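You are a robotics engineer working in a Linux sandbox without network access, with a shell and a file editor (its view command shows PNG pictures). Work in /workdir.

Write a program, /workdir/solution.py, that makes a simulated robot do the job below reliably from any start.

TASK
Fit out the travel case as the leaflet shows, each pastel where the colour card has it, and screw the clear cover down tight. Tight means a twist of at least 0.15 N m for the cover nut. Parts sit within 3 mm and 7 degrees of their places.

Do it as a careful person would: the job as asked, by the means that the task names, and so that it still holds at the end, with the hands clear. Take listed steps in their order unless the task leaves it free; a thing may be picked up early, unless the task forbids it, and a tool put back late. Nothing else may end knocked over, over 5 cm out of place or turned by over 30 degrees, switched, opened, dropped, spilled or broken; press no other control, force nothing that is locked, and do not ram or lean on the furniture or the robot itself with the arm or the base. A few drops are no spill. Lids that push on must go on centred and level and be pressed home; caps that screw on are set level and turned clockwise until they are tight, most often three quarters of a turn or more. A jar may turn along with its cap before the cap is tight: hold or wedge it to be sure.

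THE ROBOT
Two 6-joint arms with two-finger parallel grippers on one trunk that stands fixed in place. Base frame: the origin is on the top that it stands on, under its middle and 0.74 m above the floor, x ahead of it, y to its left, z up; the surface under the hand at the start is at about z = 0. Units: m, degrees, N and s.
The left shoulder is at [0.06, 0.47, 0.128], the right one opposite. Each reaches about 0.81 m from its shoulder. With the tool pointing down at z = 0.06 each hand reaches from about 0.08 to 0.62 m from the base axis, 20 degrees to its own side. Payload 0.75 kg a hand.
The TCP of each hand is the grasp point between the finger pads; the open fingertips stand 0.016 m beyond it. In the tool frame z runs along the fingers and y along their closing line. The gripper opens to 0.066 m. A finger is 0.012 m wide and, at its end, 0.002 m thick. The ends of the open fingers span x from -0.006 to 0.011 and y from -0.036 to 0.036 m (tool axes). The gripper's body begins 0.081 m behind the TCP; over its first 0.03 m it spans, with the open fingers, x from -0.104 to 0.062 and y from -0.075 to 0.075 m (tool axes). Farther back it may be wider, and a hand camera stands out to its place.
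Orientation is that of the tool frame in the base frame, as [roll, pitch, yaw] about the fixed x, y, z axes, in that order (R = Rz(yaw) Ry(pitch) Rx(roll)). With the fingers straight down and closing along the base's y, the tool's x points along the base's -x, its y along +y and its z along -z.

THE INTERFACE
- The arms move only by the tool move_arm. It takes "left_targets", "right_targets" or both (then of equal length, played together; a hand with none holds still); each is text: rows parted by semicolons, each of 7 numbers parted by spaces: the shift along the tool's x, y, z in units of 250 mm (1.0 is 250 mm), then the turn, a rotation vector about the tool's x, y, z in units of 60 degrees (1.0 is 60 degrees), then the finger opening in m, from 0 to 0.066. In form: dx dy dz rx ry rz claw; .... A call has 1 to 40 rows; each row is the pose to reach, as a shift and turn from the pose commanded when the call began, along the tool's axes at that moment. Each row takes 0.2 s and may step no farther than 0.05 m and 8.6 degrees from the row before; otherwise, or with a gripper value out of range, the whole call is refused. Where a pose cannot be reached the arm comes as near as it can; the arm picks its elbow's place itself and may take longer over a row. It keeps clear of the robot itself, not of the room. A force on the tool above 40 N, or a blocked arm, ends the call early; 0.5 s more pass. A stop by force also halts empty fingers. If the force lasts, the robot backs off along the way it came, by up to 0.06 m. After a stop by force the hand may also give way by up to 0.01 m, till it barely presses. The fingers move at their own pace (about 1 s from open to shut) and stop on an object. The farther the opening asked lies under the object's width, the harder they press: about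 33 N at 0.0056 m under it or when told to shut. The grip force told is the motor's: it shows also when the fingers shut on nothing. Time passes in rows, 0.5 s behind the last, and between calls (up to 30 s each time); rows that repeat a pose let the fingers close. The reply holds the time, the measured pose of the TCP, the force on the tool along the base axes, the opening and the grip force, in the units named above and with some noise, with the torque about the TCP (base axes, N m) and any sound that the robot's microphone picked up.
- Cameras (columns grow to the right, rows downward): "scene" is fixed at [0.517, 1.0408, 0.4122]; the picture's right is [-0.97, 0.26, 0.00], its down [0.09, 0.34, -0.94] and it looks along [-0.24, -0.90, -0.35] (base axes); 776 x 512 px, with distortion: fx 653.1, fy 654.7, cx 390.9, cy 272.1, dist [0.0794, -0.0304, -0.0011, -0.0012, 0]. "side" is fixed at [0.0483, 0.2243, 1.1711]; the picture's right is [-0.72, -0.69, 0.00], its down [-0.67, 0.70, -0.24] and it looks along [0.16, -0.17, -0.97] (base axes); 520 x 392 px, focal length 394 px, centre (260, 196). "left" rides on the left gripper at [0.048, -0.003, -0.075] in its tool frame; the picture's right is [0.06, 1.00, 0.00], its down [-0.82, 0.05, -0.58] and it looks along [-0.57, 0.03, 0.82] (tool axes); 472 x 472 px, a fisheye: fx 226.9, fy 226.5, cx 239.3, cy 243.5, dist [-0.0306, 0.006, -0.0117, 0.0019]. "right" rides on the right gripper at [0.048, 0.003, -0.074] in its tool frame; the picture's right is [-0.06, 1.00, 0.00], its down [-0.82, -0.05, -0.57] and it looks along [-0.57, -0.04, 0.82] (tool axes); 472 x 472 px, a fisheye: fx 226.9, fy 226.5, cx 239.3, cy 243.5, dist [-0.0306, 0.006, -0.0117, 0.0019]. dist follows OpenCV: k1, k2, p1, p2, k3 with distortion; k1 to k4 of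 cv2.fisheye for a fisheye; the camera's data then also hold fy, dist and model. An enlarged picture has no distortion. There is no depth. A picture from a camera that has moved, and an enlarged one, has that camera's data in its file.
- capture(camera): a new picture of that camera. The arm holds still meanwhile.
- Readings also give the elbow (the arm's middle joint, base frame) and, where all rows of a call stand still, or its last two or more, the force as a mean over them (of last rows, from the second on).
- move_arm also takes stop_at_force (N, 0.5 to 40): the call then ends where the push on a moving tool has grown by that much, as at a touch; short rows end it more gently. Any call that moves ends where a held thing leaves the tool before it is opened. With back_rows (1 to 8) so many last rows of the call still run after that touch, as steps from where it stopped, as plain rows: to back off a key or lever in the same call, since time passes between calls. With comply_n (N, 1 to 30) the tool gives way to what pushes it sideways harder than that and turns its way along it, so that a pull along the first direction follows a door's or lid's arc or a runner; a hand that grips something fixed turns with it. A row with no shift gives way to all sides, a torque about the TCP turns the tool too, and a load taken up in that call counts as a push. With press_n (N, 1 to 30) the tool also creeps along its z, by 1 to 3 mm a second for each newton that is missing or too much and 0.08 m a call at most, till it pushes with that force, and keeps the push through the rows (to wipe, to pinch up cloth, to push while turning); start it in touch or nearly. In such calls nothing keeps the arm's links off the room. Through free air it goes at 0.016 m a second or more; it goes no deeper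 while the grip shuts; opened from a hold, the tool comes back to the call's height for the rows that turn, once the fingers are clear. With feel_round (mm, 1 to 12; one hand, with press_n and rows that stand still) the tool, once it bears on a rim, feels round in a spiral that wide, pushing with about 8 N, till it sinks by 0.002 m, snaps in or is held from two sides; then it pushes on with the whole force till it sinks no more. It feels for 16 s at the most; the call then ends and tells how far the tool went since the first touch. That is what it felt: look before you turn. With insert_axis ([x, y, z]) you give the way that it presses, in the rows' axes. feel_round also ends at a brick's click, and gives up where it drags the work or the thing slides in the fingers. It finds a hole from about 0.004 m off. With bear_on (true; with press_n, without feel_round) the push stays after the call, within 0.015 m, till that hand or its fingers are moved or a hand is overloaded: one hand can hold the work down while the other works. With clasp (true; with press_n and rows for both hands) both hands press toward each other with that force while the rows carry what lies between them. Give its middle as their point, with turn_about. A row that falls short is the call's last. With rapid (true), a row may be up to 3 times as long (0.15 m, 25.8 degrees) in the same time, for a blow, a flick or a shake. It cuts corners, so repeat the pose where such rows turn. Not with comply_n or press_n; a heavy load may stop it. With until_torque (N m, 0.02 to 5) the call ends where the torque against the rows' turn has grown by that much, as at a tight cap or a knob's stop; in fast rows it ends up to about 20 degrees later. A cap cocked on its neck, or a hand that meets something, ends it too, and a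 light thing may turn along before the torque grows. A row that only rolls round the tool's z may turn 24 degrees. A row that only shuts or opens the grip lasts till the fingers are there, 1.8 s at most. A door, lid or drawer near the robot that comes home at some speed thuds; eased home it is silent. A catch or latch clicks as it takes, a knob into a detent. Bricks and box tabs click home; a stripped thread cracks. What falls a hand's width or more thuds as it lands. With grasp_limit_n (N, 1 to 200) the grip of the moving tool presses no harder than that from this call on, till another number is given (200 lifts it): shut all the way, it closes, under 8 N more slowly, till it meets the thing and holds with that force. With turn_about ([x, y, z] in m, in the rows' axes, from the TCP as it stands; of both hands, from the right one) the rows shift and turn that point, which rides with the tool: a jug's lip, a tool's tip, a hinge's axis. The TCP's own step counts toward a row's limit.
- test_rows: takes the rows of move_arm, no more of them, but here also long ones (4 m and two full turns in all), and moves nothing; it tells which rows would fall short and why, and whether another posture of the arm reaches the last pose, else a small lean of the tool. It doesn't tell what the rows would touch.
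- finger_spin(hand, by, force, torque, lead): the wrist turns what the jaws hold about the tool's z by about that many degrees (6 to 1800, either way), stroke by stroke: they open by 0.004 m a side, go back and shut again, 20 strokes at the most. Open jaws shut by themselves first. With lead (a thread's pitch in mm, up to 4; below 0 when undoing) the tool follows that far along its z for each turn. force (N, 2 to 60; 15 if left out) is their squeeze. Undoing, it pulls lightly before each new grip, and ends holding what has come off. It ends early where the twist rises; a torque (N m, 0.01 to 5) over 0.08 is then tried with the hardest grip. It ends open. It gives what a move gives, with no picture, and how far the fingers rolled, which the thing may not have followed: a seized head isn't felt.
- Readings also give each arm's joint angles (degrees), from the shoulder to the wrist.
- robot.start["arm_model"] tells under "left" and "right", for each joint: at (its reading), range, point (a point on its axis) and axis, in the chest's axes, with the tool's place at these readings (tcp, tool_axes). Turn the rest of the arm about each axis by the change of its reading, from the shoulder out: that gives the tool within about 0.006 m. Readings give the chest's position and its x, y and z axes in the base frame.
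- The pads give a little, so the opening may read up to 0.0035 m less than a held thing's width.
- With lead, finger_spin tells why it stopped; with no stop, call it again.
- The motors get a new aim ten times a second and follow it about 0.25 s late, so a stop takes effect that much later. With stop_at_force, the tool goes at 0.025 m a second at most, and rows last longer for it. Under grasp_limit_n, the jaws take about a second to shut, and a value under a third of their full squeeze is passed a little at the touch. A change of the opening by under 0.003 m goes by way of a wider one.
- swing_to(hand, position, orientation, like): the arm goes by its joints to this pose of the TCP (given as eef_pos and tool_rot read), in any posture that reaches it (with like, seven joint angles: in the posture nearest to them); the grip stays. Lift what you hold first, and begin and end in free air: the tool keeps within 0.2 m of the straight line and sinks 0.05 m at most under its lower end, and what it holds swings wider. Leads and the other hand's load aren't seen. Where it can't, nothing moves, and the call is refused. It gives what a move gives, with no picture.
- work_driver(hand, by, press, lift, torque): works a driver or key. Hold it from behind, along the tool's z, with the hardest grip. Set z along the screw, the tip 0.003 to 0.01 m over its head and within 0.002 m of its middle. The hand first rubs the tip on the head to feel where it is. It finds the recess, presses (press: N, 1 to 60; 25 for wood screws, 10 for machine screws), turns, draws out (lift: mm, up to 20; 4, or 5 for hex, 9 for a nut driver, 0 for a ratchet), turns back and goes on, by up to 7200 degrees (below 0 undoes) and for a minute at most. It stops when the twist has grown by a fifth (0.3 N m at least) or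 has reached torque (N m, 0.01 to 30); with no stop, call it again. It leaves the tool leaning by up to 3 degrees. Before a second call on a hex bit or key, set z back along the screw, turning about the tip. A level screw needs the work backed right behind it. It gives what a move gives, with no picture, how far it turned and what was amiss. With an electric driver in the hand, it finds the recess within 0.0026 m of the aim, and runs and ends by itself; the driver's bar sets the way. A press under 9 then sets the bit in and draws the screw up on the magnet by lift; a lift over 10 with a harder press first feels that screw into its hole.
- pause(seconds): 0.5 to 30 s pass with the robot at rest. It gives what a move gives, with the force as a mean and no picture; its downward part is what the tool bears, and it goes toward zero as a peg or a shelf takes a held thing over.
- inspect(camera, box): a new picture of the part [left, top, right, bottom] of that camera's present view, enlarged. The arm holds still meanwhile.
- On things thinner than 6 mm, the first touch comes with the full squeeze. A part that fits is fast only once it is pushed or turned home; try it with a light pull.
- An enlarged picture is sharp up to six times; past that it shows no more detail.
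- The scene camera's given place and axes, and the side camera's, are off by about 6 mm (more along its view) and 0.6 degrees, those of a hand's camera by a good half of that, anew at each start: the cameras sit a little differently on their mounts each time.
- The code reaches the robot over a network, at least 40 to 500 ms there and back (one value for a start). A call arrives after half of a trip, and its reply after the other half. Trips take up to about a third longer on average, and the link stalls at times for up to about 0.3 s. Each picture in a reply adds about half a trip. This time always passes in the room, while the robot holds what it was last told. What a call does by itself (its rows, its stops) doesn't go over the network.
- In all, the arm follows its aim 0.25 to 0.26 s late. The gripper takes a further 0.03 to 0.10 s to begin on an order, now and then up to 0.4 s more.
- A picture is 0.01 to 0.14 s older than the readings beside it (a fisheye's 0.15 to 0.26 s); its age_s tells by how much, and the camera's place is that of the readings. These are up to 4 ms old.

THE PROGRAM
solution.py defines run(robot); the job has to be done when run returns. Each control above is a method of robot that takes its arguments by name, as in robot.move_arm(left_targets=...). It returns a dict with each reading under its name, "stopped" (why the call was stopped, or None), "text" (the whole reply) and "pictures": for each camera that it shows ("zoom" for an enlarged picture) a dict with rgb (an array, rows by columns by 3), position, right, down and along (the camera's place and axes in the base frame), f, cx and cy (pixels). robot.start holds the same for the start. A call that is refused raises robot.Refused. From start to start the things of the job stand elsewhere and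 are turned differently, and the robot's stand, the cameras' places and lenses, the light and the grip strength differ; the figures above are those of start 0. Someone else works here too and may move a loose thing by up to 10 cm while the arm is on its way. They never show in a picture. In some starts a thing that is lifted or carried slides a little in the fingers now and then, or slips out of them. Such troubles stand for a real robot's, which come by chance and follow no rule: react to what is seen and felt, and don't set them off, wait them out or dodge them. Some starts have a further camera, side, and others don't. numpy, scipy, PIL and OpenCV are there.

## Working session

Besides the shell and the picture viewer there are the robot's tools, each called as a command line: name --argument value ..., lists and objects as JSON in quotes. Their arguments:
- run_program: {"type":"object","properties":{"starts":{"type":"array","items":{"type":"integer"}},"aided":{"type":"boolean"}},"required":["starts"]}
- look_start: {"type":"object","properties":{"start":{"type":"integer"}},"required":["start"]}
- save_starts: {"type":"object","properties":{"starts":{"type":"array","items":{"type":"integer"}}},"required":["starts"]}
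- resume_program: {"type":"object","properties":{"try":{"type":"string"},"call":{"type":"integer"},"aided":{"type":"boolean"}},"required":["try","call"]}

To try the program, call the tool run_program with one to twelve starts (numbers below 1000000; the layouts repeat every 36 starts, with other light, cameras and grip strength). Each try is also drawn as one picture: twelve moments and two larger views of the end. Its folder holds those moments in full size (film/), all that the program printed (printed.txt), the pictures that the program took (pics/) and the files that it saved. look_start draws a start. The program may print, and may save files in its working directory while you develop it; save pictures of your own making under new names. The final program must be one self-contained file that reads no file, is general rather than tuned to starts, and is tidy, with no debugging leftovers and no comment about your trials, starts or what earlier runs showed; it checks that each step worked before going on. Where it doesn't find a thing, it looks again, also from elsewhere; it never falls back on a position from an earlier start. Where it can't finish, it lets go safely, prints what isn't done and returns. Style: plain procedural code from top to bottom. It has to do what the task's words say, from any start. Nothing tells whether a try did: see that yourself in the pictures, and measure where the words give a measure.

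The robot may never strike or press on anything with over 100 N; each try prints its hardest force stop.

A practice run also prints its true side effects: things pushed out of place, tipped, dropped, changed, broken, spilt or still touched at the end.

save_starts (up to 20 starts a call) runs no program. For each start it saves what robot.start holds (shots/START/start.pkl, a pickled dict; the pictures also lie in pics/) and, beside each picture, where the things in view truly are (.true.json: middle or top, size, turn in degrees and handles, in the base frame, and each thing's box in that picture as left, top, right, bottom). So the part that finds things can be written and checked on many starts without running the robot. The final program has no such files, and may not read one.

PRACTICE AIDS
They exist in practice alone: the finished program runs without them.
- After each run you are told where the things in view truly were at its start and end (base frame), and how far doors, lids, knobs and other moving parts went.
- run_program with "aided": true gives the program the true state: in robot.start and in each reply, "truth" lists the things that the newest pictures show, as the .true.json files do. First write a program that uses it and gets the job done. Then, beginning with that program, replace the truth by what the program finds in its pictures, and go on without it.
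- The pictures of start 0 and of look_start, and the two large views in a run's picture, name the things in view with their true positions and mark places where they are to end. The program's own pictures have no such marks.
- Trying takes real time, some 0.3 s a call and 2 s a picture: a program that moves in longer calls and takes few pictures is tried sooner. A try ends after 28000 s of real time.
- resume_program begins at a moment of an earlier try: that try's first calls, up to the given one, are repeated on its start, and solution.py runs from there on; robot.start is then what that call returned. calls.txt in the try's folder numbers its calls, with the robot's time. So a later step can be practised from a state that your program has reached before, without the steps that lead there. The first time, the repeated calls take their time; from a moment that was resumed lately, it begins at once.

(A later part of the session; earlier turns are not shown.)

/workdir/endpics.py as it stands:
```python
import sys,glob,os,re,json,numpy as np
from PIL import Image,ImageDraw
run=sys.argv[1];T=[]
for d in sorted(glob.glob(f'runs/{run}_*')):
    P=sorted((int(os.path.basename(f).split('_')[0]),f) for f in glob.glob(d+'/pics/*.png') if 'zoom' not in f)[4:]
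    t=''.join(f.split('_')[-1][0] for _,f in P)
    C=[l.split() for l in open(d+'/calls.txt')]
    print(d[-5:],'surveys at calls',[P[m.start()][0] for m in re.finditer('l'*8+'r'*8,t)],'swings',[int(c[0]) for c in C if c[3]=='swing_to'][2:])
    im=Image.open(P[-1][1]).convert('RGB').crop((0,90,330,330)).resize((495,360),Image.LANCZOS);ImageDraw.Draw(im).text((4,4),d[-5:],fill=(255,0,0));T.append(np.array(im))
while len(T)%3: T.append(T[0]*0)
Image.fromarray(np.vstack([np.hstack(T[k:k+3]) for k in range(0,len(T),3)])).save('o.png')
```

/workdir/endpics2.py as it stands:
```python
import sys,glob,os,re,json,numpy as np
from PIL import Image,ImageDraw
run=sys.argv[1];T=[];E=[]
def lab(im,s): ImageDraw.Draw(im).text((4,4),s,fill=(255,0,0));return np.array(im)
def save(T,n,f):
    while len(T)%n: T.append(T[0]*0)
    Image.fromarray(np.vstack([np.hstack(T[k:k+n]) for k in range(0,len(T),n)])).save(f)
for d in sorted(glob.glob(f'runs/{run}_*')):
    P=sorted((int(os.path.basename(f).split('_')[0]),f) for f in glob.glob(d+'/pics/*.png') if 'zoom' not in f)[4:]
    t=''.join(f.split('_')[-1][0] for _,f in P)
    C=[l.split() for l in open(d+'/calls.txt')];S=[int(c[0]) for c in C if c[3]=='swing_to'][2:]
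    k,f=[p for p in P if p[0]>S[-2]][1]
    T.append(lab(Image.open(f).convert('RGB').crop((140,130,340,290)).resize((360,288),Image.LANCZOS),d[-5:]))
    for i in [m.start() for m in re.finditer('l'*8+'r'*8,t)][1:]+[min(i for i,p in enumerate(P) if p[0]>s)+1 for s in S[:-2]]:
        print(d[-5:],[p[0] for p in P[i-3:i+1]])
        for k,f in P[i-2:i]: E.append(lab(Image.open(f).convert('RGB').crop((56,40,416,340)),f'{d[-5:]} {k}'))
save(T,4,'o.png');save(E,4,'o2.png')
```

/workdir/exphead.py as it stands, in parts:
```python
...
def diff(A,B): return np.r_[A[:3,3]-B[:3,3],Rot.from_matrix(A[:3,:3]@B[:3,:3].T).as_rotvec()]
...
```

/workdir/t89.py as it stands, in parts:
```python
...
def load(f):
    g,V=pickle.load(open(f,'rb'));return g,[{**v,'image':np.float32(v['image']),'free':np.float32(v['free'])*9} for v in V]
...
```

run_program --starts '[50404,50657,50912,51169,51422,51679,51932,52185,52441,52694,52948,53207]'

```text
start 50404: the program ran to its end; ended at 2196 s after 982 calls; force stops 0; side effects: none; picture: runs/051_start50404/film.png
truly, at the start (base frame, m): case divider middle [0.146, 0.15, 0.015], turned 0.0 degrees; case divider middle [0.18, 0.15, 0.015], turned 0.0 degrees; case divider middle [0.214, 0.15, 0.015], turned 0.0 degrees; yellow half stick middle [0.14, 0.048, 0.008], turned 91.0 degrees; orange half stick middle [0.436, -0.124, 0.008], turned 1.0 degrees; red half stick middle [0.213, -0.188, 0.012], turned 85.0 degrees; pink half stick middle [0.086, -0.164, 0.008], turned 136.0 degrees; purple half stick middle [0.074, 0.033, 0.008], turned 79.0 degrees; blue half stick middle [0.588, -0.254, 0.008], turned 130.0 degrees; teal half stick middle [0.346, -0.027, 0.008], turned 0.0 degrees; green half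 stick middle [-0.005, 0.1, 0.008], turned -74.0 degrees; brown half stick middle [0.236, -0.353, 0.008], turned -47.0 degrees; white half stick middle [0.366, -0.348, 0.008], turned 175.0 degrees; grey half stick middle [0.173, -0.165, 0.008], turned -89.0 degrees; black half stick middle [0.221, -0.118, 0.012], turned 142.0 degrees; clear case cover middle [0.276, 0.482, 0.011], turned -2.0 degrees
truly, at the end (base frame, m): case divider middle [0.335, 0.084, 0.018], turned 90.0 degrees; case divider middle [0.335, 0.15, 0.018], turned 90.0 degrees; case divider middle [0.335, 0.216, 0.018], turned 90.0 degrees; yellow half stick middle [0.369, 0.249, 0.018], turned 89.0 degrees; orange half stick middle [0.335, 0.249, 0.018], turned 90.0 degrees; red half stick middle [0.301, 0.25, 0.018], turned 90.0 degrees; pink half stick middle [0.369, 0.182, 0.018], turned 90.0 degrees; purple half stick middle [0.335, 0.183, 0.018], turned 89.0 degrees; blue half stick middle [0.301, 0.183, 0.018], turned 90.0 degrees; teal half stick middle [0.369, 0.116, 0.018], turned 90.0 degrees; green half stick middle [0.334, 0.117, 0.018], turned 90.0 degrees; brown half stick middle [0.301, 0.118, 0.018], turned -91.0 degrees; white half stick middle [0.369, 0.052, 0.018], turned -90.0 degrees; grey half stick middle [0.334, 0.051, 0.018], turned -90.0 degrees; black half stick middle [0.3, 0.052, 0.018], turned 90.0 degrees; clear case cover middle [0.335, 0.149, 0.041], turned 90.0 degrees

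start 50657: the program ran to its end; ended at 1783 s after 900 calls; force stops 0; side effects: none; picture: runs/051_start50657/film.png
truly, at the start (base frame, m): case divider middle [0.196, 0.1, 0.015], turned 0.0 degrees; case divider middle [0.23, 0.1, 0.015], turned 0.0 degrees; case divider middle [0.264, 0.1, 0.015], turned 0.0 degrees; yellow half stick middle [0.176, -0.198, 0.008], turned -147.0 degrees; orange half stick middle [0.443, -0.42, 0.008], turned -119.0 degrees; red half stick middle [0.108, 0.051, 0.008], turned 124.0 degrees; pink half stick middle [0.357, -0.366, 0.008], turned 165.0 degrees; purple half stick middle [0.278, -0.406, 0.008], turned 72.0 degrees; blue half stick middle [0.303, -0.191, 0.012], turned -50.0 degrees; teal half stick middle [0.506, -0.064, 0.008], turned -15.0 degrees; green half stick middle [0.203, -0.333, 0.008], turned -83.0 degrees; brown half stick middle [0.523, -0.117, 0.008], turned -65.0 degrees; white half stick middle [0.114, -0.012, 0.008], turned -96.0 degrees; grey half stick middle [0.498, -0.311, 0.008], turned -150.0 degrees; black half stick middle [0.44, -0.139, 0.012], turned 96.0 degrees; clear case cover middle [0.344, 0.398, 0.011], turned 0.0 degrees
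truly, at the end (base frame, m): case divider middle [0.385, 0.035, 0.018], turned 90.0 degrees; case divider middle [0.385, 0.101, 0.018], turned 90.0 degrees; case divider middle [0.385, 0.167, 0.018], turned 90.0 degrees; yellow half stick middle [0.421, 0.199, 0.018], turned -90.0 degrees; orange half stick middle [0.385, 0.2, 0.018], turned -90.0 degrees; red half stick middle [0.352, 0.2, 0.018], turned 90.0 degrees; pink half stick middle [0.42, 0.133, 0.018], turned 90.0 degrees; purple half stick middle [0.385, 0.134, 0.018], turned 90.0 degrees; blue half stick middle [0.351, 0.134, 0.018], turned -90.0 degrees; teal half stick middle [0.42, 0.069, 0.018], turned 89.0 degrees; green half stick middle [0.385, 0.069, 0.018], turned 90.0 degrees; brown half stick middle [0.351, 0.069, 0.018], turned -91.0 degrees; white half stick middle [0.419, 0.002, 0.018], turned -89.0 degrees; grey half stick middle [0.385, 0.003, 0.018], turned -90.0 degrees; black half stick middle [0.351, 0.002, 0.018], turned 90.0 degrees; clear case cover middle [0.385, 0.1, 0.041], turned 90.0 degrees

start 50912: the program ran to its end; ended at 1772 s after 996 calls; force stops 0; side effects: none; picture: runs/051_start50912/film.png
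truly, at the start (base frame, m): case divider middle [0.196, 0.1, 0.015], turned 0.0 degrees; case divider middle [0.23, 0.1, 0.015], turned 0.0 degrees; case divider middle [0.264, 0.1, 0.015], turned 0.0 degrees; yellow half stick middle [0.132, 0.04, 0.008], turned 37.0 degrees; orange half stick middle [0.49, -0.242, 0.008], turned -64.0 degrees; red half stick middle [0.418, -0.147, 0.012], turned -158.0 degrees; pink half stick middle [0.188, -0.292, 0.008], turned -164.0 degrees; purple half stick middle [0.157, -0.098, 0.008], turned 176.0 degrees; blue half stick middle [0.5, -0.344, 0.008], turned -67.0 degrees; teal half stick middle [0.377, -0.413, 0.008], turned -57.0 degrees; green half stick middle [0.225, -0.024, 0.008], turned 45.0 degrees; brown half stick middle [0.515, -0.051, 0.008], turned 131.0 degrees; white half stick middle [0.322, -0.122, 0.012], turned -39.0 degrees; grey half stick middle [0.509, -0.132, 0.008], turned 152.0 degrees; black half stick middle [0.153, -0.212, 0.008], turned -23.0 degrees; clear case cover middle [0.373, 0.46, 0.011], turned 114.0 degrees
truly, at the end (base frame, m): case divider middle [0.385, 0.034, 0.018], turned 90.0 degrees; case divider middle [0.385, 0.1, 0.018], turned 90.0 degrees; case divider middle [0.385, 0.166, 0.018], turned 90.0 degrees; yellow half stick middle [0.42, 0.198, 0.018], turned -90.0 degrees; orange half stick middle [0.386, 0.198, 0.018], turned -90.0 degrees; red half stick middle [0.352, 0.199, 0.018], turned -90.0 degrees; pink half stick middle [0.419, 0.133, 0.018], turned -90.0 degrees; purple half stick middle [0.385, 0.133, 0.018], turned 90.0 degrees; blue half stick middle [0.351, 0.132, 0.018], turned -89.0 degrees; teal half stick middle [0.42, 0.068, 0.018], turned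 -90.0 degrees; green half stick middle [0.385, 0.067, 0.018], turned 90.0 degrees; brown half stick middle [0.352, 0.068, 0.018], turned 90.0 degrees; white half stick middle [0.419, 0.002, 0.018], turned -90.0 degrees; grey half stick middle [0.384, 0.001, 0.018], turned -90.0 degrees; black half stick middle [0.352, 0.001, 0.018], turned -90.0 degrees; clear case cover middle [0.385, 0.1, 0.041], turned 90.0 degrees

start 51169: the program ran to its end; ended at 1719 s after 880 calls; force stops 0; side effects: none; picture: runs/051_start51169/film.png
truly, at the start (base frame, m): case divider middle [0.196, 0.1, 0.015], turned 0.0 degrees; case divider middle [0.23, 0.1, 0.015], turned 0.0 degrees; case divider middle [0.264, 0.1, 0.015], turned 0.0 degrees; yellow half stick middle [0.492, -0.248, 0.008], turned -100.0 degrees; orange half stick middle [0.207, -0.149, 0.008], turned -14.0 degrees; red half stick middle [0.505, 0.025, 0.008], turned -157.0 degrees; pink half stick middle [0.335, -0.131, 0.012], turned 163.0 degrees; purple half stick middle [0.156, -0.349, 0.008], turned -156.0 degrees; blue half stick middle [0.493, -0.131, 0.008], turned -104.0 degrees; teal half stick middle [0.504, -0.392, 0.008], turned -8.0 degrees; green half stick middle [0.413, -0.305, 0.012], turned 156.0 degrees; brown half stick middle [0.434, -0.382, 0.008], turned -83.0 degrees; white half stick middle [0.099, -0.038, 0.008], turned 121.0 degrees; grey half stick middle [0.129, -0.119, 0.008], turned -28.0 degrees; black half stick middle [0.322, -0.413, 0.008], turned -11.0 degrees; clear case cover middle [0.371, 0.482, 0.011], turned -100.0 degrees
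truly, at the end (base frame, m): case divider middle [0.384, 0.035, 0.018], turned 90.0 degrees; case divider middle [0.385, 0.1, 0.018], turned 90.0 degrees; case divider middle [0.385, 0.166, 0.018], turned 90.0 degrees; yellow half stick middle [0.42, 0.199, 0.018], turned -90.0 degrees; orange half stick middle [0.386, 0.2, 0.018], turned -90.0 degrees; red half stick middle [0.352, 0.2, 0.018], turned -90.0 degrees; pink half stick middle [0.419, 0.132, 0.018], turned 90.0 degrees; purple half stick middle [0.385, 0.133, 0.018], turned -91.0 degrees; blue half stick middle [0.351, 0.135, 0.018], turned -90.0 degrees; teal half stick middle [0.418, 0.068, 0.018], turned 89.0 degrees; green half stick middle [0.384, 0.069, 0.018], turned 89.0 degrees; brown half stick middle [0.351, 0.069, 0.018], turned -91.0 degrees; white half stick middle [0.419, 0.002, 0.018], turned 90.0 degrees; grey half stick middle [0.384, 0.001, 0.018], turned -91.0 degrees; black half stick middle [0.35, 0.001, 0.018], turned 90.0 degrees; clear case cover middle [0.386, 0.1, 0.041], turned -91.0 degrees

start 51422: the program ran to its end; ended at 1895 s after 883 calls; force stops 0; side effects: none; picture: runs/051_start51422/film.png
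truly, at the start (base frame, m): case divider middle [0.196, 0.1, 0.015], turned 0.0 degrees; case divider middle [0.23, 0.1, 0.015], turned 0.0 degrees; case divider middle [0.264, 0.1, 0.015], turned 0.0 degrees; yellow half stick middle [0.365, -0.28, 0.012], turned -5.0 degrees; orange half stick middle [0.32, -0.151, 0.012], turned -127.0 degrees; red half stick middle [0.364, -0.072, 0.008], turned -1.0 degrees; pink half stick middle [0.171, -0.207, 0.008], turned 176.0 degrees; purple half stick middle [0.183, -0.321, 0.008], turned 30.0 degrees; blue half stick middle [0.113, -0.1, 0.008], turned 175.0 degrees; teal half stick middle [0.408, -0.208, 0.012], turned 25.0 degrees; green half stick middle [0.315, -0.219, 0.012], turned -165.0 degrees; brown half stick middle [0.542, -0.352, 0.008], turned -179.0 degrees; white half stick middle [0.131, 0.023, 0.008], turned -59.0 degrees; grey half stick middle [0.303, -0.312, 0.012], turned 10.0 degrees; black half stick middle [0.354, -0.393, 0.008], turned 22.0 degrees; clear case cover middle [0.388, 0.466, 0.011], turned 97.0 degrees
truly, at the end (base frame, m): case divider middle [0.386, 0.034, 0.018], turned 90.0 degrees; case divider middle [0.386, 0.101, 0.018], turned 90.0 degrees; case divider middle [0.385, 0.167, 0.018], turned 90.0 degrees; yellow half stick middle [0.419, 0.2, 0.018], turned 90.0 degrees; orange half stick middle [0.386, 0.2, 0.018], turned -90.0 degrees; red half stick middle [0.35, 0.199, 0.018], turned 91.0 degrees; pink half stick middle [0.419, 0.134, 0.018], turned -90.0 degrees; purple half stick middle [0.385, 0.134, 0.018], turned 90.0 degrees; blue half stick middle [0.35, 0.134, 0.018], turned -90.0 degrees; teal half stick middle [0.42, 0.068, 0.018], turned 90.0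 degrees; green half stick middle [0.386, 0.068, 0.018], turned -90.0 degrees; brown half stick middle [0.352, 0.069, 0.018], turned -90.0 degrees; white half stick middle [0.419, 0.002, 0.018], turned -90.0 degrees; grey half stick middle [0.386, 0.001, 0.018], turned 90.0 degrees; black half stick middle [0.352, 0.003, 0.018], turned 90.0 degrees; clear case cover middle [0.386, 0.1, 0.041], turned 90.0 degrees

start 51679: the program ran to its end; ended at 1600 s after 844 calls; force stops 0; side effects: none; picture: runs/051_start51679/film.png
truly, at the start (base frame, m): case divider middle [0.146, 0.1, 0.015], turned 0.0 degrees; case divider middle [0.18, 0.1, 0.015], turned 0.0 degrees; case divider middle [0.214, 0.1, 0.015], turned 0.0 degrees; yellow half stick middle [0.469, -0.002, 0.008], turned 115.0 degrees; orange half stick middle [0.287, -0.12, 0.012], turned 48.0 degrees; red half stick middle [0.079, 0.07, 0.008], turned -178.0 degrees; pink half stick middle [0.128, -0.084, 0.008], turned 96.0 degrees; purple half stick middle [0.051, -0.136, 0.008], turned -9.0 degrees; blue half stick middle [0.453, -0.098, 0.008], turned 161.0 degrees; teal half stick middle [0.47, -0.356, 0.008], turned -77.0 degrees; green half stick middle [0.278, -0.412, 0.008], turned 153.0 degrees; brown half stick middle [0.186, -0.013, 0.008], turned -53.0 degrees; white half stick middle [0.214, -0.151, 0.012], turned -150.0 degrees; grey half stick middle [0.453, -0.24, 0.008], turned 170.0 degrees; black half stick middle [0.346, -0.138, 0.012], turned 15.0 degrees; clear case cover middle [0.356, 0.457, 0.011], turned -93.0 degrees
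truly, at the end (base frame, m): case divider middle [0.336, 0.033, 0.018], turned 90.0 degrees; case divider middle [0.336, 0.099, 0.018], turned 90.0 degrees; case divider middle [0.336, 0.165, 0.018], turned 90.0 degrees; yellow half stick middle [0.37, 0.198, 0.018], turned 90.0 degrees; orange half stick middle [0.336, 0.198, 0.018], turned 90.0 degrees; red half stick middle [0.302, 0.198, 0.018], turned -91.0 degrees; pink half stick middle [0.371, 0.133, 0.018], turned 90.0 degrees; purple half stick middle [0.336, 0.132, 0.018], turned -90.0 degrees; blue half stick middle [0.303, 0.132, 0.018], turned -90.0 degrees; teal half stick middle [0.37, 0.065, 0.018], turned -90.0 degrees; green half stick middle [0.336, 0.066, 0.018], turned -91.0 degrees; brown half stick middle [0.302, 0.066, 0.018], turned -90.0 degrees; white half stick middle [0.37, 0.0, 0.018], turned -91.0 degrees; grey half stick middle [0.336, -0.001, 0.018], turned -90.0 degrees; black half stick middle [0.302, 0.001, 0.018], turned 90.0 degrees; clear case cover middle [0.336, 0.099, 0.041], turned -90.0 degrees

start 51932: the program ran to its end; ended at 2020 s after 944 calls; force stops 0; side effects: none; picture: runs/051_start51932/film.png
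truly, at the start (base frame, m): case divider middle [0.196, 0.05, 0.015], turned 0.0 degrees; case divider middle [0.23, 0.05, 0.015], turned 0.0 degrees; case divider middle [0.264, 0.05, 0.015], turned 0.0 degrees; yellow half stick middle [0.269, -0.16, 0.012], turned 95.0 degrees; orange half stick middle [0.483, -0.272, 0.008], turned 115.0 degrees; red half stick middle [0.495, -0.344, 0.008], turned -149.0 degrees; pink half stick middle [0.496, -0.125, 0.008], turned -34.0 degrees; purple half stick middle [0.125, 0.038, 0.008], turned 85.0 degrees; blue half stick middle [0.556, -0.379, 0.008], turned -165.0 degrees; teal half stick middle [0.497, -0.184, 0.008], turned 145.0 degrees; green half stick middle [0.138, -0.247, 0.008], turned 94.0 degrees; brown half stick middle [0.22, -0.05, 0.008], turned -136.0 degrees; white half stick middle [0.506, -0.061, 0.008], turned -169.0 degrees; grey half stick middle [0.298, -0.466, 0.008], turned 16.0 degrees; black half stick middle [0.402, -0.267, 0.012], turned -135.0 degrees; clear case cover middle [0.363, 0.428, 0.011], turned -118.0 degrees
truly, at the end (base frame, m): case divider middle [0.385, -0.016, 0.018], turned -90.0 degrees; case divider middle [0.385, 0.05, 0.018], turned 90.0 degrees; case divider middle [0.386, 0.116, 0.018], turned 90.0 degrees; yellow half stick middle [0.421, 0.148, 0.018], turned 89.0 degrees; orange half stick middle [0.386, 0.149, 0.018], turned 89.0 degrees; red half stick middle [0.353, 0.149, 0.018], turned -90.0 degrees; pink half stick middle [0.42, 0.084, 0.018], turned 89.0 degrees; purple half stick middle [0.385, 0.082, 0.018], turned 89.0 degrees; blue half stick middle [0.352, 0.085, 0.018], turned -90.0 degrees; teal half stick middle [0.42, 0.017, 0.018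], turned -91.0 degrees; green half stick middle [0.386, 0.018, 0.018], turned 89.0 degrees; brown half stick middle [0.352, 0.019, 0.018], turned -91.0 degrees; white half stick middle [0.418, -0.049, 0.018], turned -91.0 degrees; grey half stick middle [0.385, -0.049, 0.018], turned 89.0 degrees; black half stick middle [0.351, -0.048, 0.018], turned -91.0 degrees; clear case cover middle [0.385, 0.05, 0.041], turned -91.0 degrees

start 52185: the program ran to its end; ended at 2123 s after 920 calls; force stops 0; side effects: none; picture: runs/051_start52185/film.png
truly, at the start (base frame, m): case divider middle [0.196, 0.1, 0.015], turned 0.0 degrees; case divider middle [0.23, 0.1, 0.015], turned 0.0 degrees; case divider middle [0.264, 0.1, 0.015], turned 0.0 degrees; yellow half stick middle [0.491, 0.132, 0.008], turned 99.0 degrees; orange half stick middle [0.317, -0.395, 0.008], turned -44.0 degrees; red half stick middle [0.139, 0.062, 0.008], turned 178.0 degrees; pink half stick middle [0.515, -0.309, 0.008], turned -163.0 degrees; purple half stick middle [0.494, -0.187, 0.008], turned -128.0 degrees; blue half stick middle [0.421, -0.374, 0.008], turned 161.0 degrees; teal half stick middle [0.322, -0.199, 0.012], turned 133.0 degrees; green half stick middle [0.174, -0.301, 0.008], turned 176.0 degrees; brown half stick middle [0.137, -0.113, 0.008], turned 32.0 degrees; white half stick middle [0.374, -0.273, 0.012], turned -145.0 degrees; grey half stick middle [0.522, 0.01, 0.008], turned -7.0 degrees; black half stick middle [0.165, -0.231, 0.008], turned -18.0 degrees; clear case cover middle [0.324, 0.407, 0.011], turned 11.0 degrees
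truly, at the end (base frame, m): case divider middle [0.384, 0.033, 0.018], turned 89.0 degrees; case divider middle [0.385, 0.099, 0.018], turned 90.0 degrees; case divider middle [0.386, 0.166, 0.018], turned 90.0 degrees; yellow half stick middle [0.419, 0.198, 0.018], turned 89.0 degrees; orange half stick middle [0.386, 0.198, 0.018], turned -91.0 degrees; red half stick middle [0.352, 0.198, 0.018], turned 89.0 degrees; pink half stick middle [0.419, 0.131, 0.018], turned -90.0 degrees; purple half stick middle [0.385, 0.132, 0.018], turned -91.0 degrees; blue half stick middle [0.351, 0.132, 0.018], turned 90.0 degrees; teal half stick middle [0.419, 0.065, 0.018], turned -90.0 degrees; green half stick middle [0.385, 0.066, 0.018], turned 89.0 degrees; brown half stick middle [0.35, 0.066, 0.018], turned 89.0 degrees; white half stick middle [0.418, 0.0, 0.018], turned -91.0 degrees; grey half stick middle [0.383, -0.001, 0.018], turned -91.0 degrees; black half stick middle [0.35, 0.001, 0.018], turned 89.0 degrees; clear case cover middle [0.385, 0.099, 0.041], turned 89.0 degrees

start 52441: the program ran to its end; ended at 1667 s after 909 calls; force stops 0; side effects: none; picture: runs/051_start52441/film.png
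truly, at the start (base frame, m): case divider middle [0.146, 0.15, 0.015], turned 0.0 degrees; case divider middle [0.18, 0.15, 0.015], turned 0.0 degrees; case divider middle [0.214, 0.15, 0.015], turned 0.0 degrees; yellow half stick middle [0.446, 0.106, 0.008], turned 70.0 degrees; orange half stick middle [0.081, -0.326, 0.008], turned -112.0 degrees; red half stick middle [0.238, -0.168, 0.012], turned 30.0 degrees; pink half stick middle [0.338, -0.344, 0.008], turned -81.0 degrees; purple half stick middle [0.431, -0.203, 0.008], turned 52.0 degrees; blue half stick middle [0.224, -0.257, 0.012], turned -77.0 degrees; teal half stick middle [0.344, -0.202, 0.012], turned -26.0 degrees; green half stick middle [0.318, -0.067, 0.012], turned 117.0 degrees; brown half stick middle [0.454, -0.042, 0.008], turned 139.0 degrees; white half stick middle [0.46, -0.296, 0.008], turned 131.0 degrees; grey half stick middle [0.182, 0.061, 0.008], turned -173.0 degrees; black half stick middle [0.125, -0.177, 0.008], turned -110.0 degrees; clear case cover middle [0.251, 0.533, 0.011], turned -67.0 degrees
truly, at the end (base frame, m): case divider middle [0.336, 0.084, 0.018], turned 90.0 degrees; case divider middle [0.336, 0.15, 0.018], turned 90.0 degrees; case divider middle [0.335, 0.216, 0.018], turned 90.0 degrees; yellow half stick middle [0.368, 0.249, 0.018], turned 91.0 degrees; orange half stick middle [0.335, 0.25, 0.018], turned -91.0 degrees; red half stick middle [0.302, 0.25, 0.018], turned 90.0 degrees; pink half stick middle [0.37, 0.183, 0.018], turned -90.0 degrees; purple half stick middle [0.336, 0.183, 0.018], turned 90.0 degrees; blue half stick middle [0.301, 0.183, 0.018], turned -89.0 degrees; teal half stick middle [0.37, 0.117, 0.018],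 turned -90.0 degrees; green half stick middle [0.335, 0.118, 0.018], turned 90.0 degrees; brown half stick middle [0.302, 0.117, 0.018], turned -90.0 degrees; white half stick middle [0.37, 0.051, 0.018], turned -90.0 degrees; grey half stick middle [0.336, 0.051, 0.018], turned 91.0 degrees; black half stick middle [0.302, 0.051, 0.018], turned -90.0 degrees; clear case cover middle [0.335, 0.151, 0.041], turned -90.0 degrees

start 52694: the program ran to its end; ended at 1687 s after 889 calls; force stops 0; side effects: none; picture: runs/051_start52694/film.png
truly, at the start (base frame, m): case divider middle [0.196, 0.15, 0.015], turned 0.0 degrees; case divider middle [0.23, 0.15, 0.015], turned 0.0 degrees; case divider middle [0.264, 0.15, 0.015], turned 0.0 degrees; yellow half stick middle [0.106, 0.059, 0.008], turned 80.0 degrees; orange half stick middle [0.157, 0.067, 0.008], turned 110.0 degrees; red half stick middle [0.236, 0.013, 0.008], turned -33.0 degrees; pink half stick middle [0.351, -0.121, 0.012], turned 149.0 degrees; purple half stick middle [0.407, -0.153, 0.012], turned 76.0 degrees; blue half stick middle [0.503, 0.01, 0.008], turned -99.0 degrees; teal half stick middle [0.507, -0.268, 0.008], turned -160.0 degrees; green half stick middle [0.209, -0.205, 0.008], turned 10.0 degrees; brown half stick middle [0.133, -0.193, 0.008], turned -107.0 degrees; white half stick middle [0.339, -0.358, 0.008], turned -113.0 degrees; grey half stick middle [0.485, -0.126, 0.008], turned -78.0 degrees; black half stick middle [0.151, -0.019, 0.008], turned -1.0 degrees; clear case cover middle [0.278, 0.46, 0.011], turned 6.0 degrees
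truly, at the end (base frame, m): case divider middle [0.386, 0.083, 0.018], turned 90.0 degrees; case divider middle [0.386, 0.149, 0.018], turned 90.0 degrees; case divider middle [0.385, 0.215, 0.018], turned 90.0 degrees; yellow half stick middle [0.421, 0.247, 0.018], turned 90.0 degrees; orange half stick middle [0.386, 0.248, 0.018], turned 91.0 degrees; red half stick middle [0.351, 0.249, 0.018], turned -90.0 degrees; pink half stick middle [0.42, 0.183, 0.018], turned -90.0 degrees; purple half stick middle [0.386, 0.182, 0.018], turned 90.0 degrees; blue half stick middle [0.352, 0.181, 0.018], turned -90.0 degrees; teal half stick middle [0.421, 0.117, 0.018], turned -89.0 degrees; green half stick middle [0.387, 0.116, 0.018], turned 90.0 degrees; brown half stick middle [0.352, 0.117, 0.018], turned 90.0 degrees; white half stick middle [0.421, 0.051, 0.018], turned 90.0 degrees; grey half stick middle [0.387, 0.051, 0.018], turned -89.0 degrees; black half stick middle [0.352, 0.05, 0.018], turned -90.0 degrees; clear case cover middle [0.386, 0.149, 0.041], turned -90.0 degrees

start 52948: the program ran to its end; ended at 1919 s after 980 calls; force stops 0; side effects: none; picture: runs/051_start52948/film.png
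truly, at the start (base frame, m): case divider middle [0.196, 0.1, 0.015], turned 0.0 degrees; case divider middle [0.23, 0.1, 0.015], turned 0.0 degrees; case divider middle [0.264, 0.1, 0.015], turned 0.0 degrees; yellow half stick middle [0.407, -0.284, 0.012], turned -40.0 degrees; orange half stick middle [0.323, -0.393, 0.008], turned -114.0 degrees; red half stick middle [0.28, -0.151, 0.012], turned -91.0 degrees; pink half stick middle [0.183, -0.326, 0.008], turned -34.0 degrees; purple half stick middle [0.502, -0.239, 0.008], turned -77.0 degrees; blue half stick middle [0.395, -0.23, 0.012], turned 17.0 degrees; teal half stick middle [0.153, -0.219, 0.008], turned -172.0 degrees; green half stick middle [0.121, -0.074, 0.008], turned 93.0 degrees; brown half stick middle [0.262, -0.26, 0.012], turned 173.0 degrees; white half stick middle [0.516, -0.083, 0.008], turned 25.0 degrees; grey half stick middle [0.241, -0.023, 0.008], turned 98.0 degrees; black half stick middle [0.353, -0.29, 0.012], turned -78.0 degrees; clear case cover middle [0.283, 0.451, 0.011], turned -159.0 degrees
truly, at the end (base frame, m): case divider middle [0.384, 0.035, 0.018], turned 90.0 degrees; case divider middle [0.384, 0.101, 0.018], turned 90.0 degrees; case divider middle [0.384, 0.167, 0.018], turned 90.0 degrees; yellow half stick middle [0.418, 0.199, 0.018], turned -90.0 degrees; orange half stick middle [0.385, 0.199, 0.018], turned -90.0 degrees; red half stick middle [0.351, 0.199, 0.018], turned 90.0 degrees; pink half stick middle [0.419, 0.133, 0.018], turned -90.0 degrees; purple half stick middle [0.385, 0.133, 0.018], turned -90.0 degrees; blue half stick middle [0.351, 0.133, 0.018], turned 90.0 degrees; teal half stick middle [0.419, 0.069, 0.018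], turned 89.0 degrees; green half stick middle [0.383, 0.069, 0.018], turned 90.0 degrees; brown half stick middle [0.35, 0.069, 0.018], turned -91.0 degrees; white half stick middle [0.418, 0.001, 0.018], turned 90.0 degrees; grey half stick middle [0.384, 0.001, 0.018], turned 90.0 degrees; black half stick middle [0.35, 0.002, 0.018], turned -90.0 degrees; clear case cover middle [0.384, 0.1, 0.041], turned -90.0 degrees

start 53207: the program ran to its end; ended at 2005 s after 953 calls; force stops 0; side effects: none; picture: runs/051_start53207/film.png
truly, at the start (base frame, m): case divider middle [0.196, 0.1, 0.015], turned 0.0 degrees; case divider middle [0.23, 0.1, 0.015], turned 0.0 degrees; case divider middle [0.264, 0.1, 0.015], turned 0.0 degrees; yellow half stick middle [0.304, -0.277, 0.012], turned -74.0 degrees; orange half stick middle [0.121, 0.036, 0.008], turned -4.0 degrees; red half stick middle [0.505, 0.004, 0.008], turned 67.0 degrees; pink half stick middle [0.558, -0.388, 0.008], turned -19.0 degrees; purple half stick middle [0.513, -0.135, 0.008], turned 69.0 degrees; blue half stick middle [0.503, -0.242, 0.008], turned -125.0 degrees; teal half stick middle [0.102, -0.107, 0.008], turned 178.0 degrees; green half stick middle [0.384, -0.412, 0.008], turned -174.0 degrees; brown half stick middle [0.224, -0.394, 0.008], turned 160.0 degrees; white half stick middle [0.357, -0.29, 0.012], turned -22.0 degrees; grey half stick middle [0.217, 0.193, 0.008], turned 13.0 degrees; black half stick middle [0.049, -0.223, 0.008], turned -147.0 degrees; clear case cover middle [0.339, 0.46, 0.011], turned -99.0 degrees
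truly, at the end (base frame, m): case divider middle [0.384, 0.035, 0.018], turned 90.0 degrees; case divider middle [0.385, 0.1, 0.018], turned 90.0 degrees; case divider middle [0.385, 0.167, 0.018], turned 89.0 degrees; yellow half stick middle [0.42, 0.199, 0.018], turned -90.0 degrees; orange half stick middle [0.387, 0.199, 0.018], turned -90.0 degrees; red half stick middle [0.353, 0.2, 0.018], turned 90.0 degrees; pink half stick middle [0.42, 0.132, 0.018], turned -90.0 degrees; purple half stick middle [0.386, 0.133, 0.018], turned 90.0 degrees; blue half stick middle [0.352, 0.133, 0.018], turned -91.0 degrees; teal half stick middle [0.419, 0.067, 0.018], turned -91.0 degrees; green half stick middle [0.384, 0.067, 0.018], turned -91.0 degrees; brown half stick middle [0.35, 0.067, 0.018], turned 90.0 degrees; white half stick middle [0.418, 0.001, 0.018], turned 89.0 degrees; grey half stick middle [0.384, 0.002, 0.018], turned -90.0 degrees; black half stick middle [0.35, 0.002, 0.018], turned -91.0 degrees; clear case cover middle [0.386, 0.1, 0.041], turned -90.0 degrees
```

```bash
cd /workdir; cat runs/051_*/printed.txt | wc -c; python3 endpics.py 051 && python3 -c "
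from PIL import Image
im=Image.open('o.png');im.resize((im.width*2//3,im.height*2//3),Image.LANCZOS).save('o1.png')" && python3 endpics2.py 051; cmp solution.py runs/051_start50404/solution.py && cmp solution.py runs/050_start45003/solution.py && echo same
```

```text
0
50404 surveys at calls [5, 767] swings [706, 864, 977]
50657 surveys at calls [5, 437] swings [806, 895]
50912 surveys at calls [5, 254, 539] swings [815, 991]
51169 surveys at calls [5] swings [784, 875]
51422 surveys at calls [5] swings [763, 878]
51679 surveys at calls [5, 430] swings [747, 839]
51932 surveys at calls [5, 404] swings [805, 939]
52185 surveys at calls [5, 347] swings [775, 915]
52441 surveys at calls [5, 196, 558] swings [801, 904]
52694 surveys at calls [5, 586] swings [787, 884]
52948 surveys at calls [5] swings [871, 975]
53207 surveys at calls [5, 297] swings [829, 948]
50404 [746, 749, 752, 767]
50404 [689, 701, 714, 716]
50657 [401, 413, 424, 437]
50912 [244, 247, 250, 254]
50912 [514, 517, 528, 539]
51679 [412, 426, 428, 430]
51932 [382, 385, 389, 404]
52185 [320, 332, 343, 347]
52441 [183, 188, 192, 196]
52441 [541, 554, 556, 558]
52694 [560, 563, 575, 586]
53207 [287, 290, 293, 297]
same
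```

View /workdir/o.png

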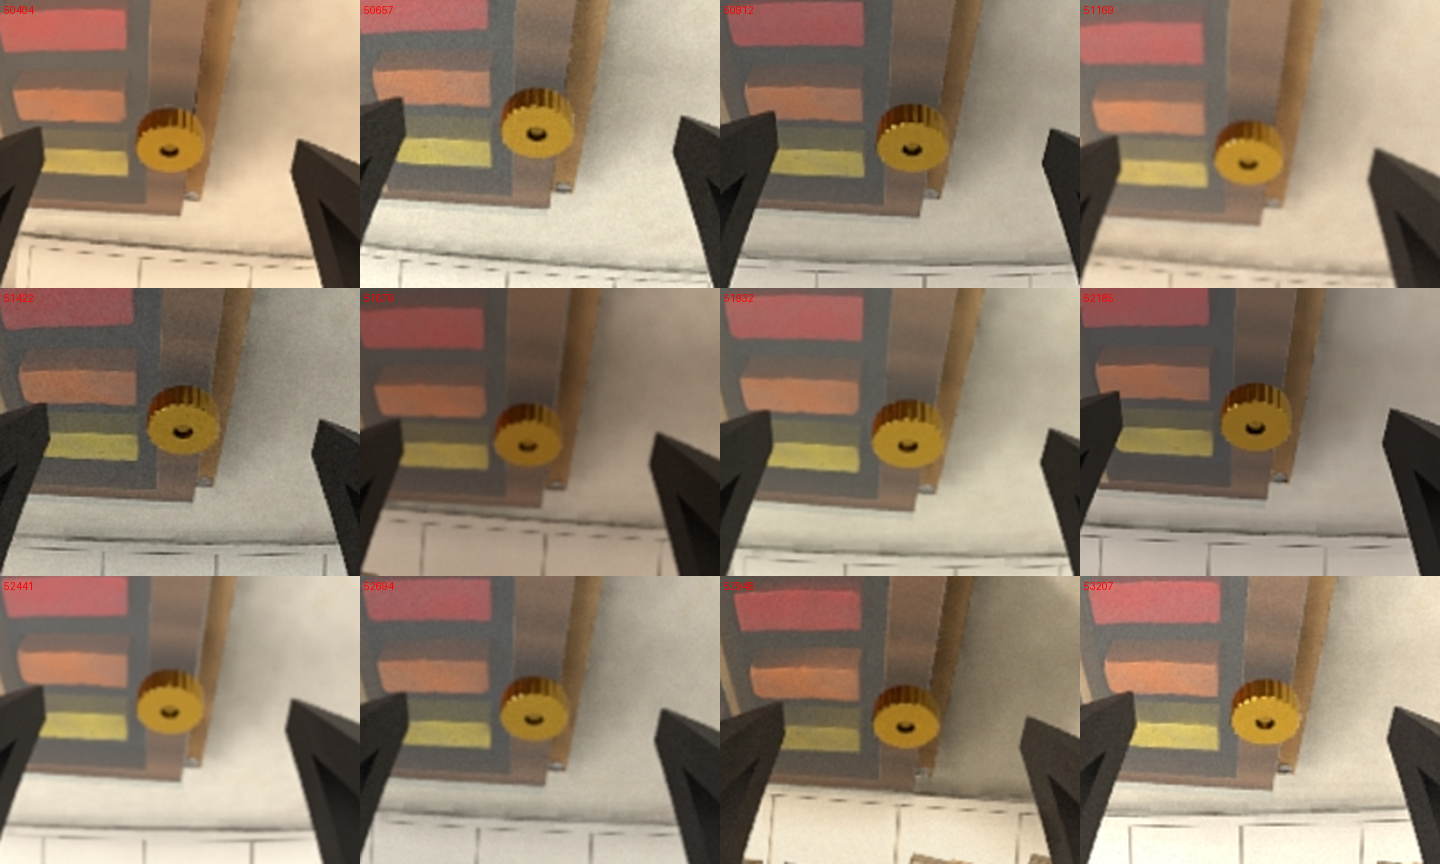

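View /workdir/o1.png

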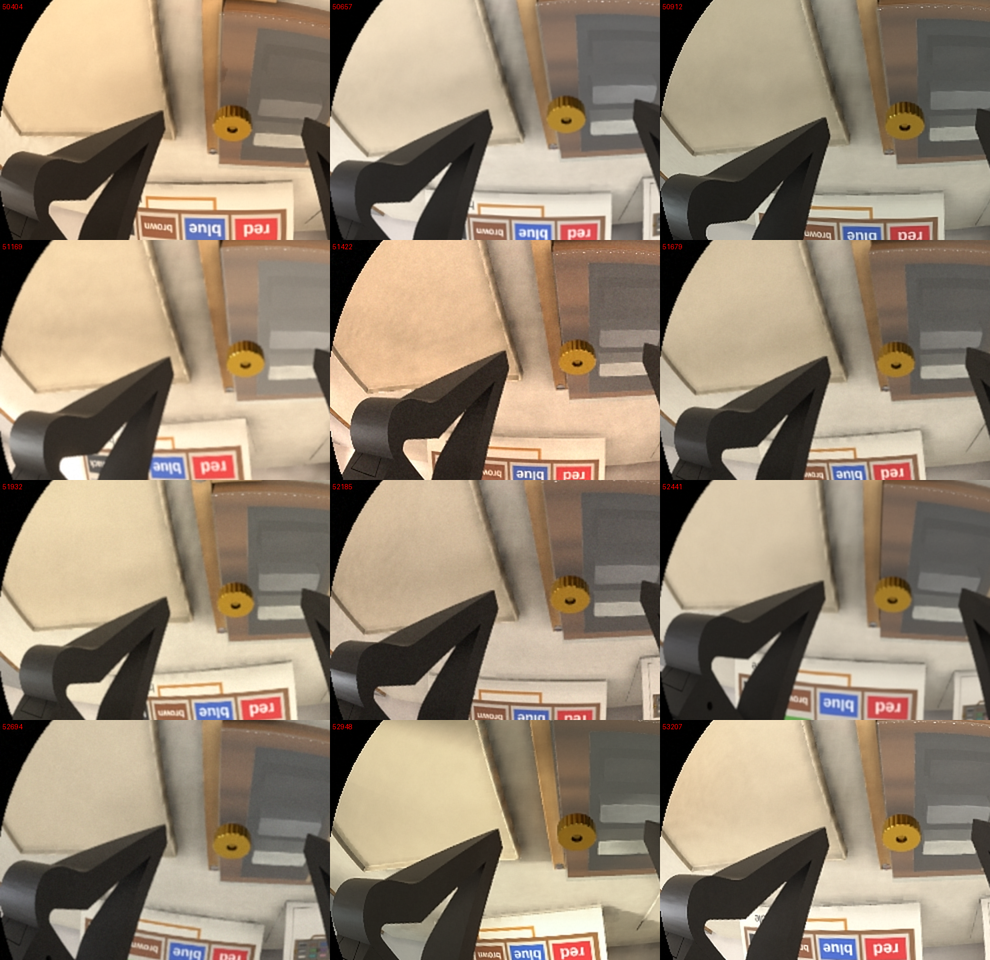

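View /workdir/o2.png

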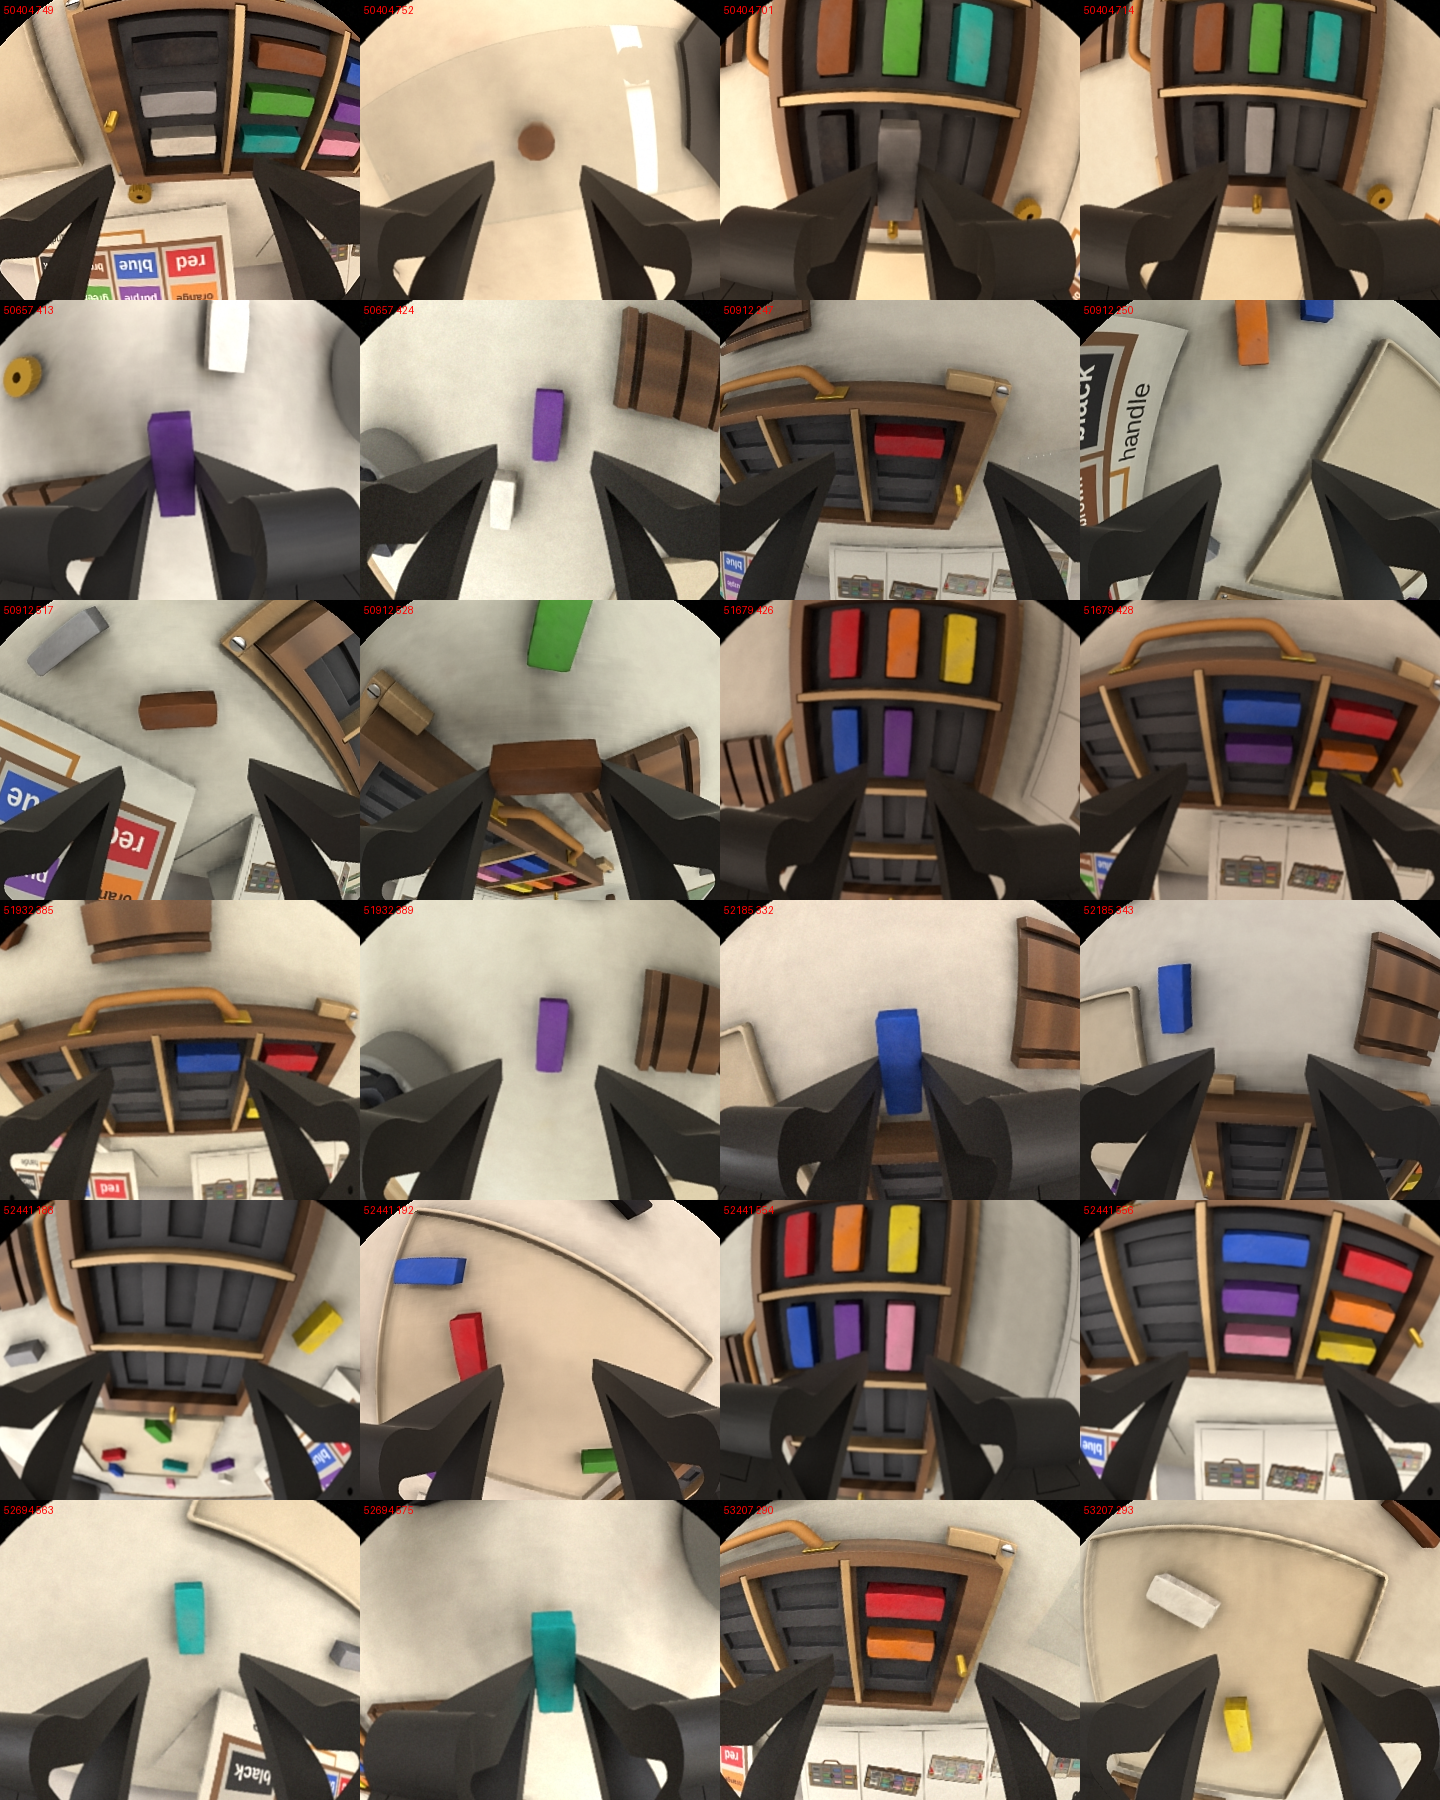

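```bash
cd /workdir; cat > t61.py <<'E'
import glob,os,json,numpy as np
from PIL import Image,ImageDraw
T=[]
for d,k in (('050_start45003',683),('050_start46362',218),('051_start50404',767),('051_start50657',437),('051_start51932',404),('050_start45003',419),('051_start50912',539),('051_start52694',586)):
    P=sorted((int(os.path.basename(f).split('_')[0]),f) for f in glob.glob(f'runs/{d}/pics/*.png') if 'zoom' not in f)
    i=[p[0] for p in P].index(k);C=[l.split() for l in open(f'runs/{d}/calls.txt')]
    pos=[np.round(json.load(open(P[j][1][:-3]+'json'))['position'],3).tolist() for j in (i-1,i+16)]
    print(d[-5:],P[i-1][0],pos,np.round(np.diff([float(c[1]) for c in C[P[i-1][0]-2:k-1]]),1).tolist())
    for j in (i-1,i+16):
        im=Image.open(P[j][1]).convert('RGB').resize((354,354));ImageDraw.Draw(im).text((4,4),f'{d[-5:]} {P[j][0]}',fill=(255,0,0));T.append(np.array(im))
Image.fromarray(np.vstack([np.hstack(T[k:k+4]) for k in range(0,16,4)])).save('o.png')
E
python3 t61.py
```

```text
45003 668 [[0.289, 0.43, 0.152], [0.348, 0.515, 0.148]] [1.3, 1.2, 1.2, 1.6, 2.6, 1.9, 7.1, 0.0, 0.2, 1.5, 1.3, 1.2, 1.4, 1.1, 1.2]
46362 204 [[0.161, -0.006, 0.15], [0.186, -0.058, 0.13]] [0.2, 2.1, 0.2, 3.0, 0.2, 2.6, 0.2, 2.0, 0.1, 2.8, 0.4, 2.5, 0.2, 12.8]
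50404 752 [[0.267, 0.44, 0.152], [0.273, 0.525, 0.149]] [8.0, 0.4, 0.8, 2.0, 1.7, 1.5, 1.7, 1.7, 1.5, 1.7, 1.7, 1.8, 1.7, 1.5, 1.5]
50657 424 [[0.134, 0.093, 0.149], [0.184, 0.01, 0.149]] [2.1, 1.7, 1.5, 1.5, 1.5, 1.2, 1.4, 2.0, 2.5, 3.7, 0.2, 2.0, 1.5]
51932 389 [[0.131, 0.089, 0.152], [0.142, 0.138, 0.152]] [11.5, 0.4, 2.3, 1.7, 1.7, 1.7, 1.7, 1.5, 1.5, 2.1, 2.7, 3.9, 0.4, 2.4, 1.7]
45003 408 [[0.136, -0.075, 0.121], [0.404, -0.048, 0.119]] [1.4, 1.1, 1.2, 1.2, 1.9, 2.4, 5.6, 0.1, 1.8, 1.4, 1.4]
50912 528 [[0.224, -0.034, 0.101], [0.459, -0.106, 0.141]] [3.2, 0.1, 1.7, 1.4, 1.1, 1.2, 1.2, 1.2, 1.1, 1.2, 1.2]
52694 575 [[0.108, 0.018, 0.11], [0.275, 0.418, 0.154]] [1.4, 1.4, 2.0, 2.4, 4.5, 0.1, 1.8, 1.6, 1.2, 1.2, 1.3]
```

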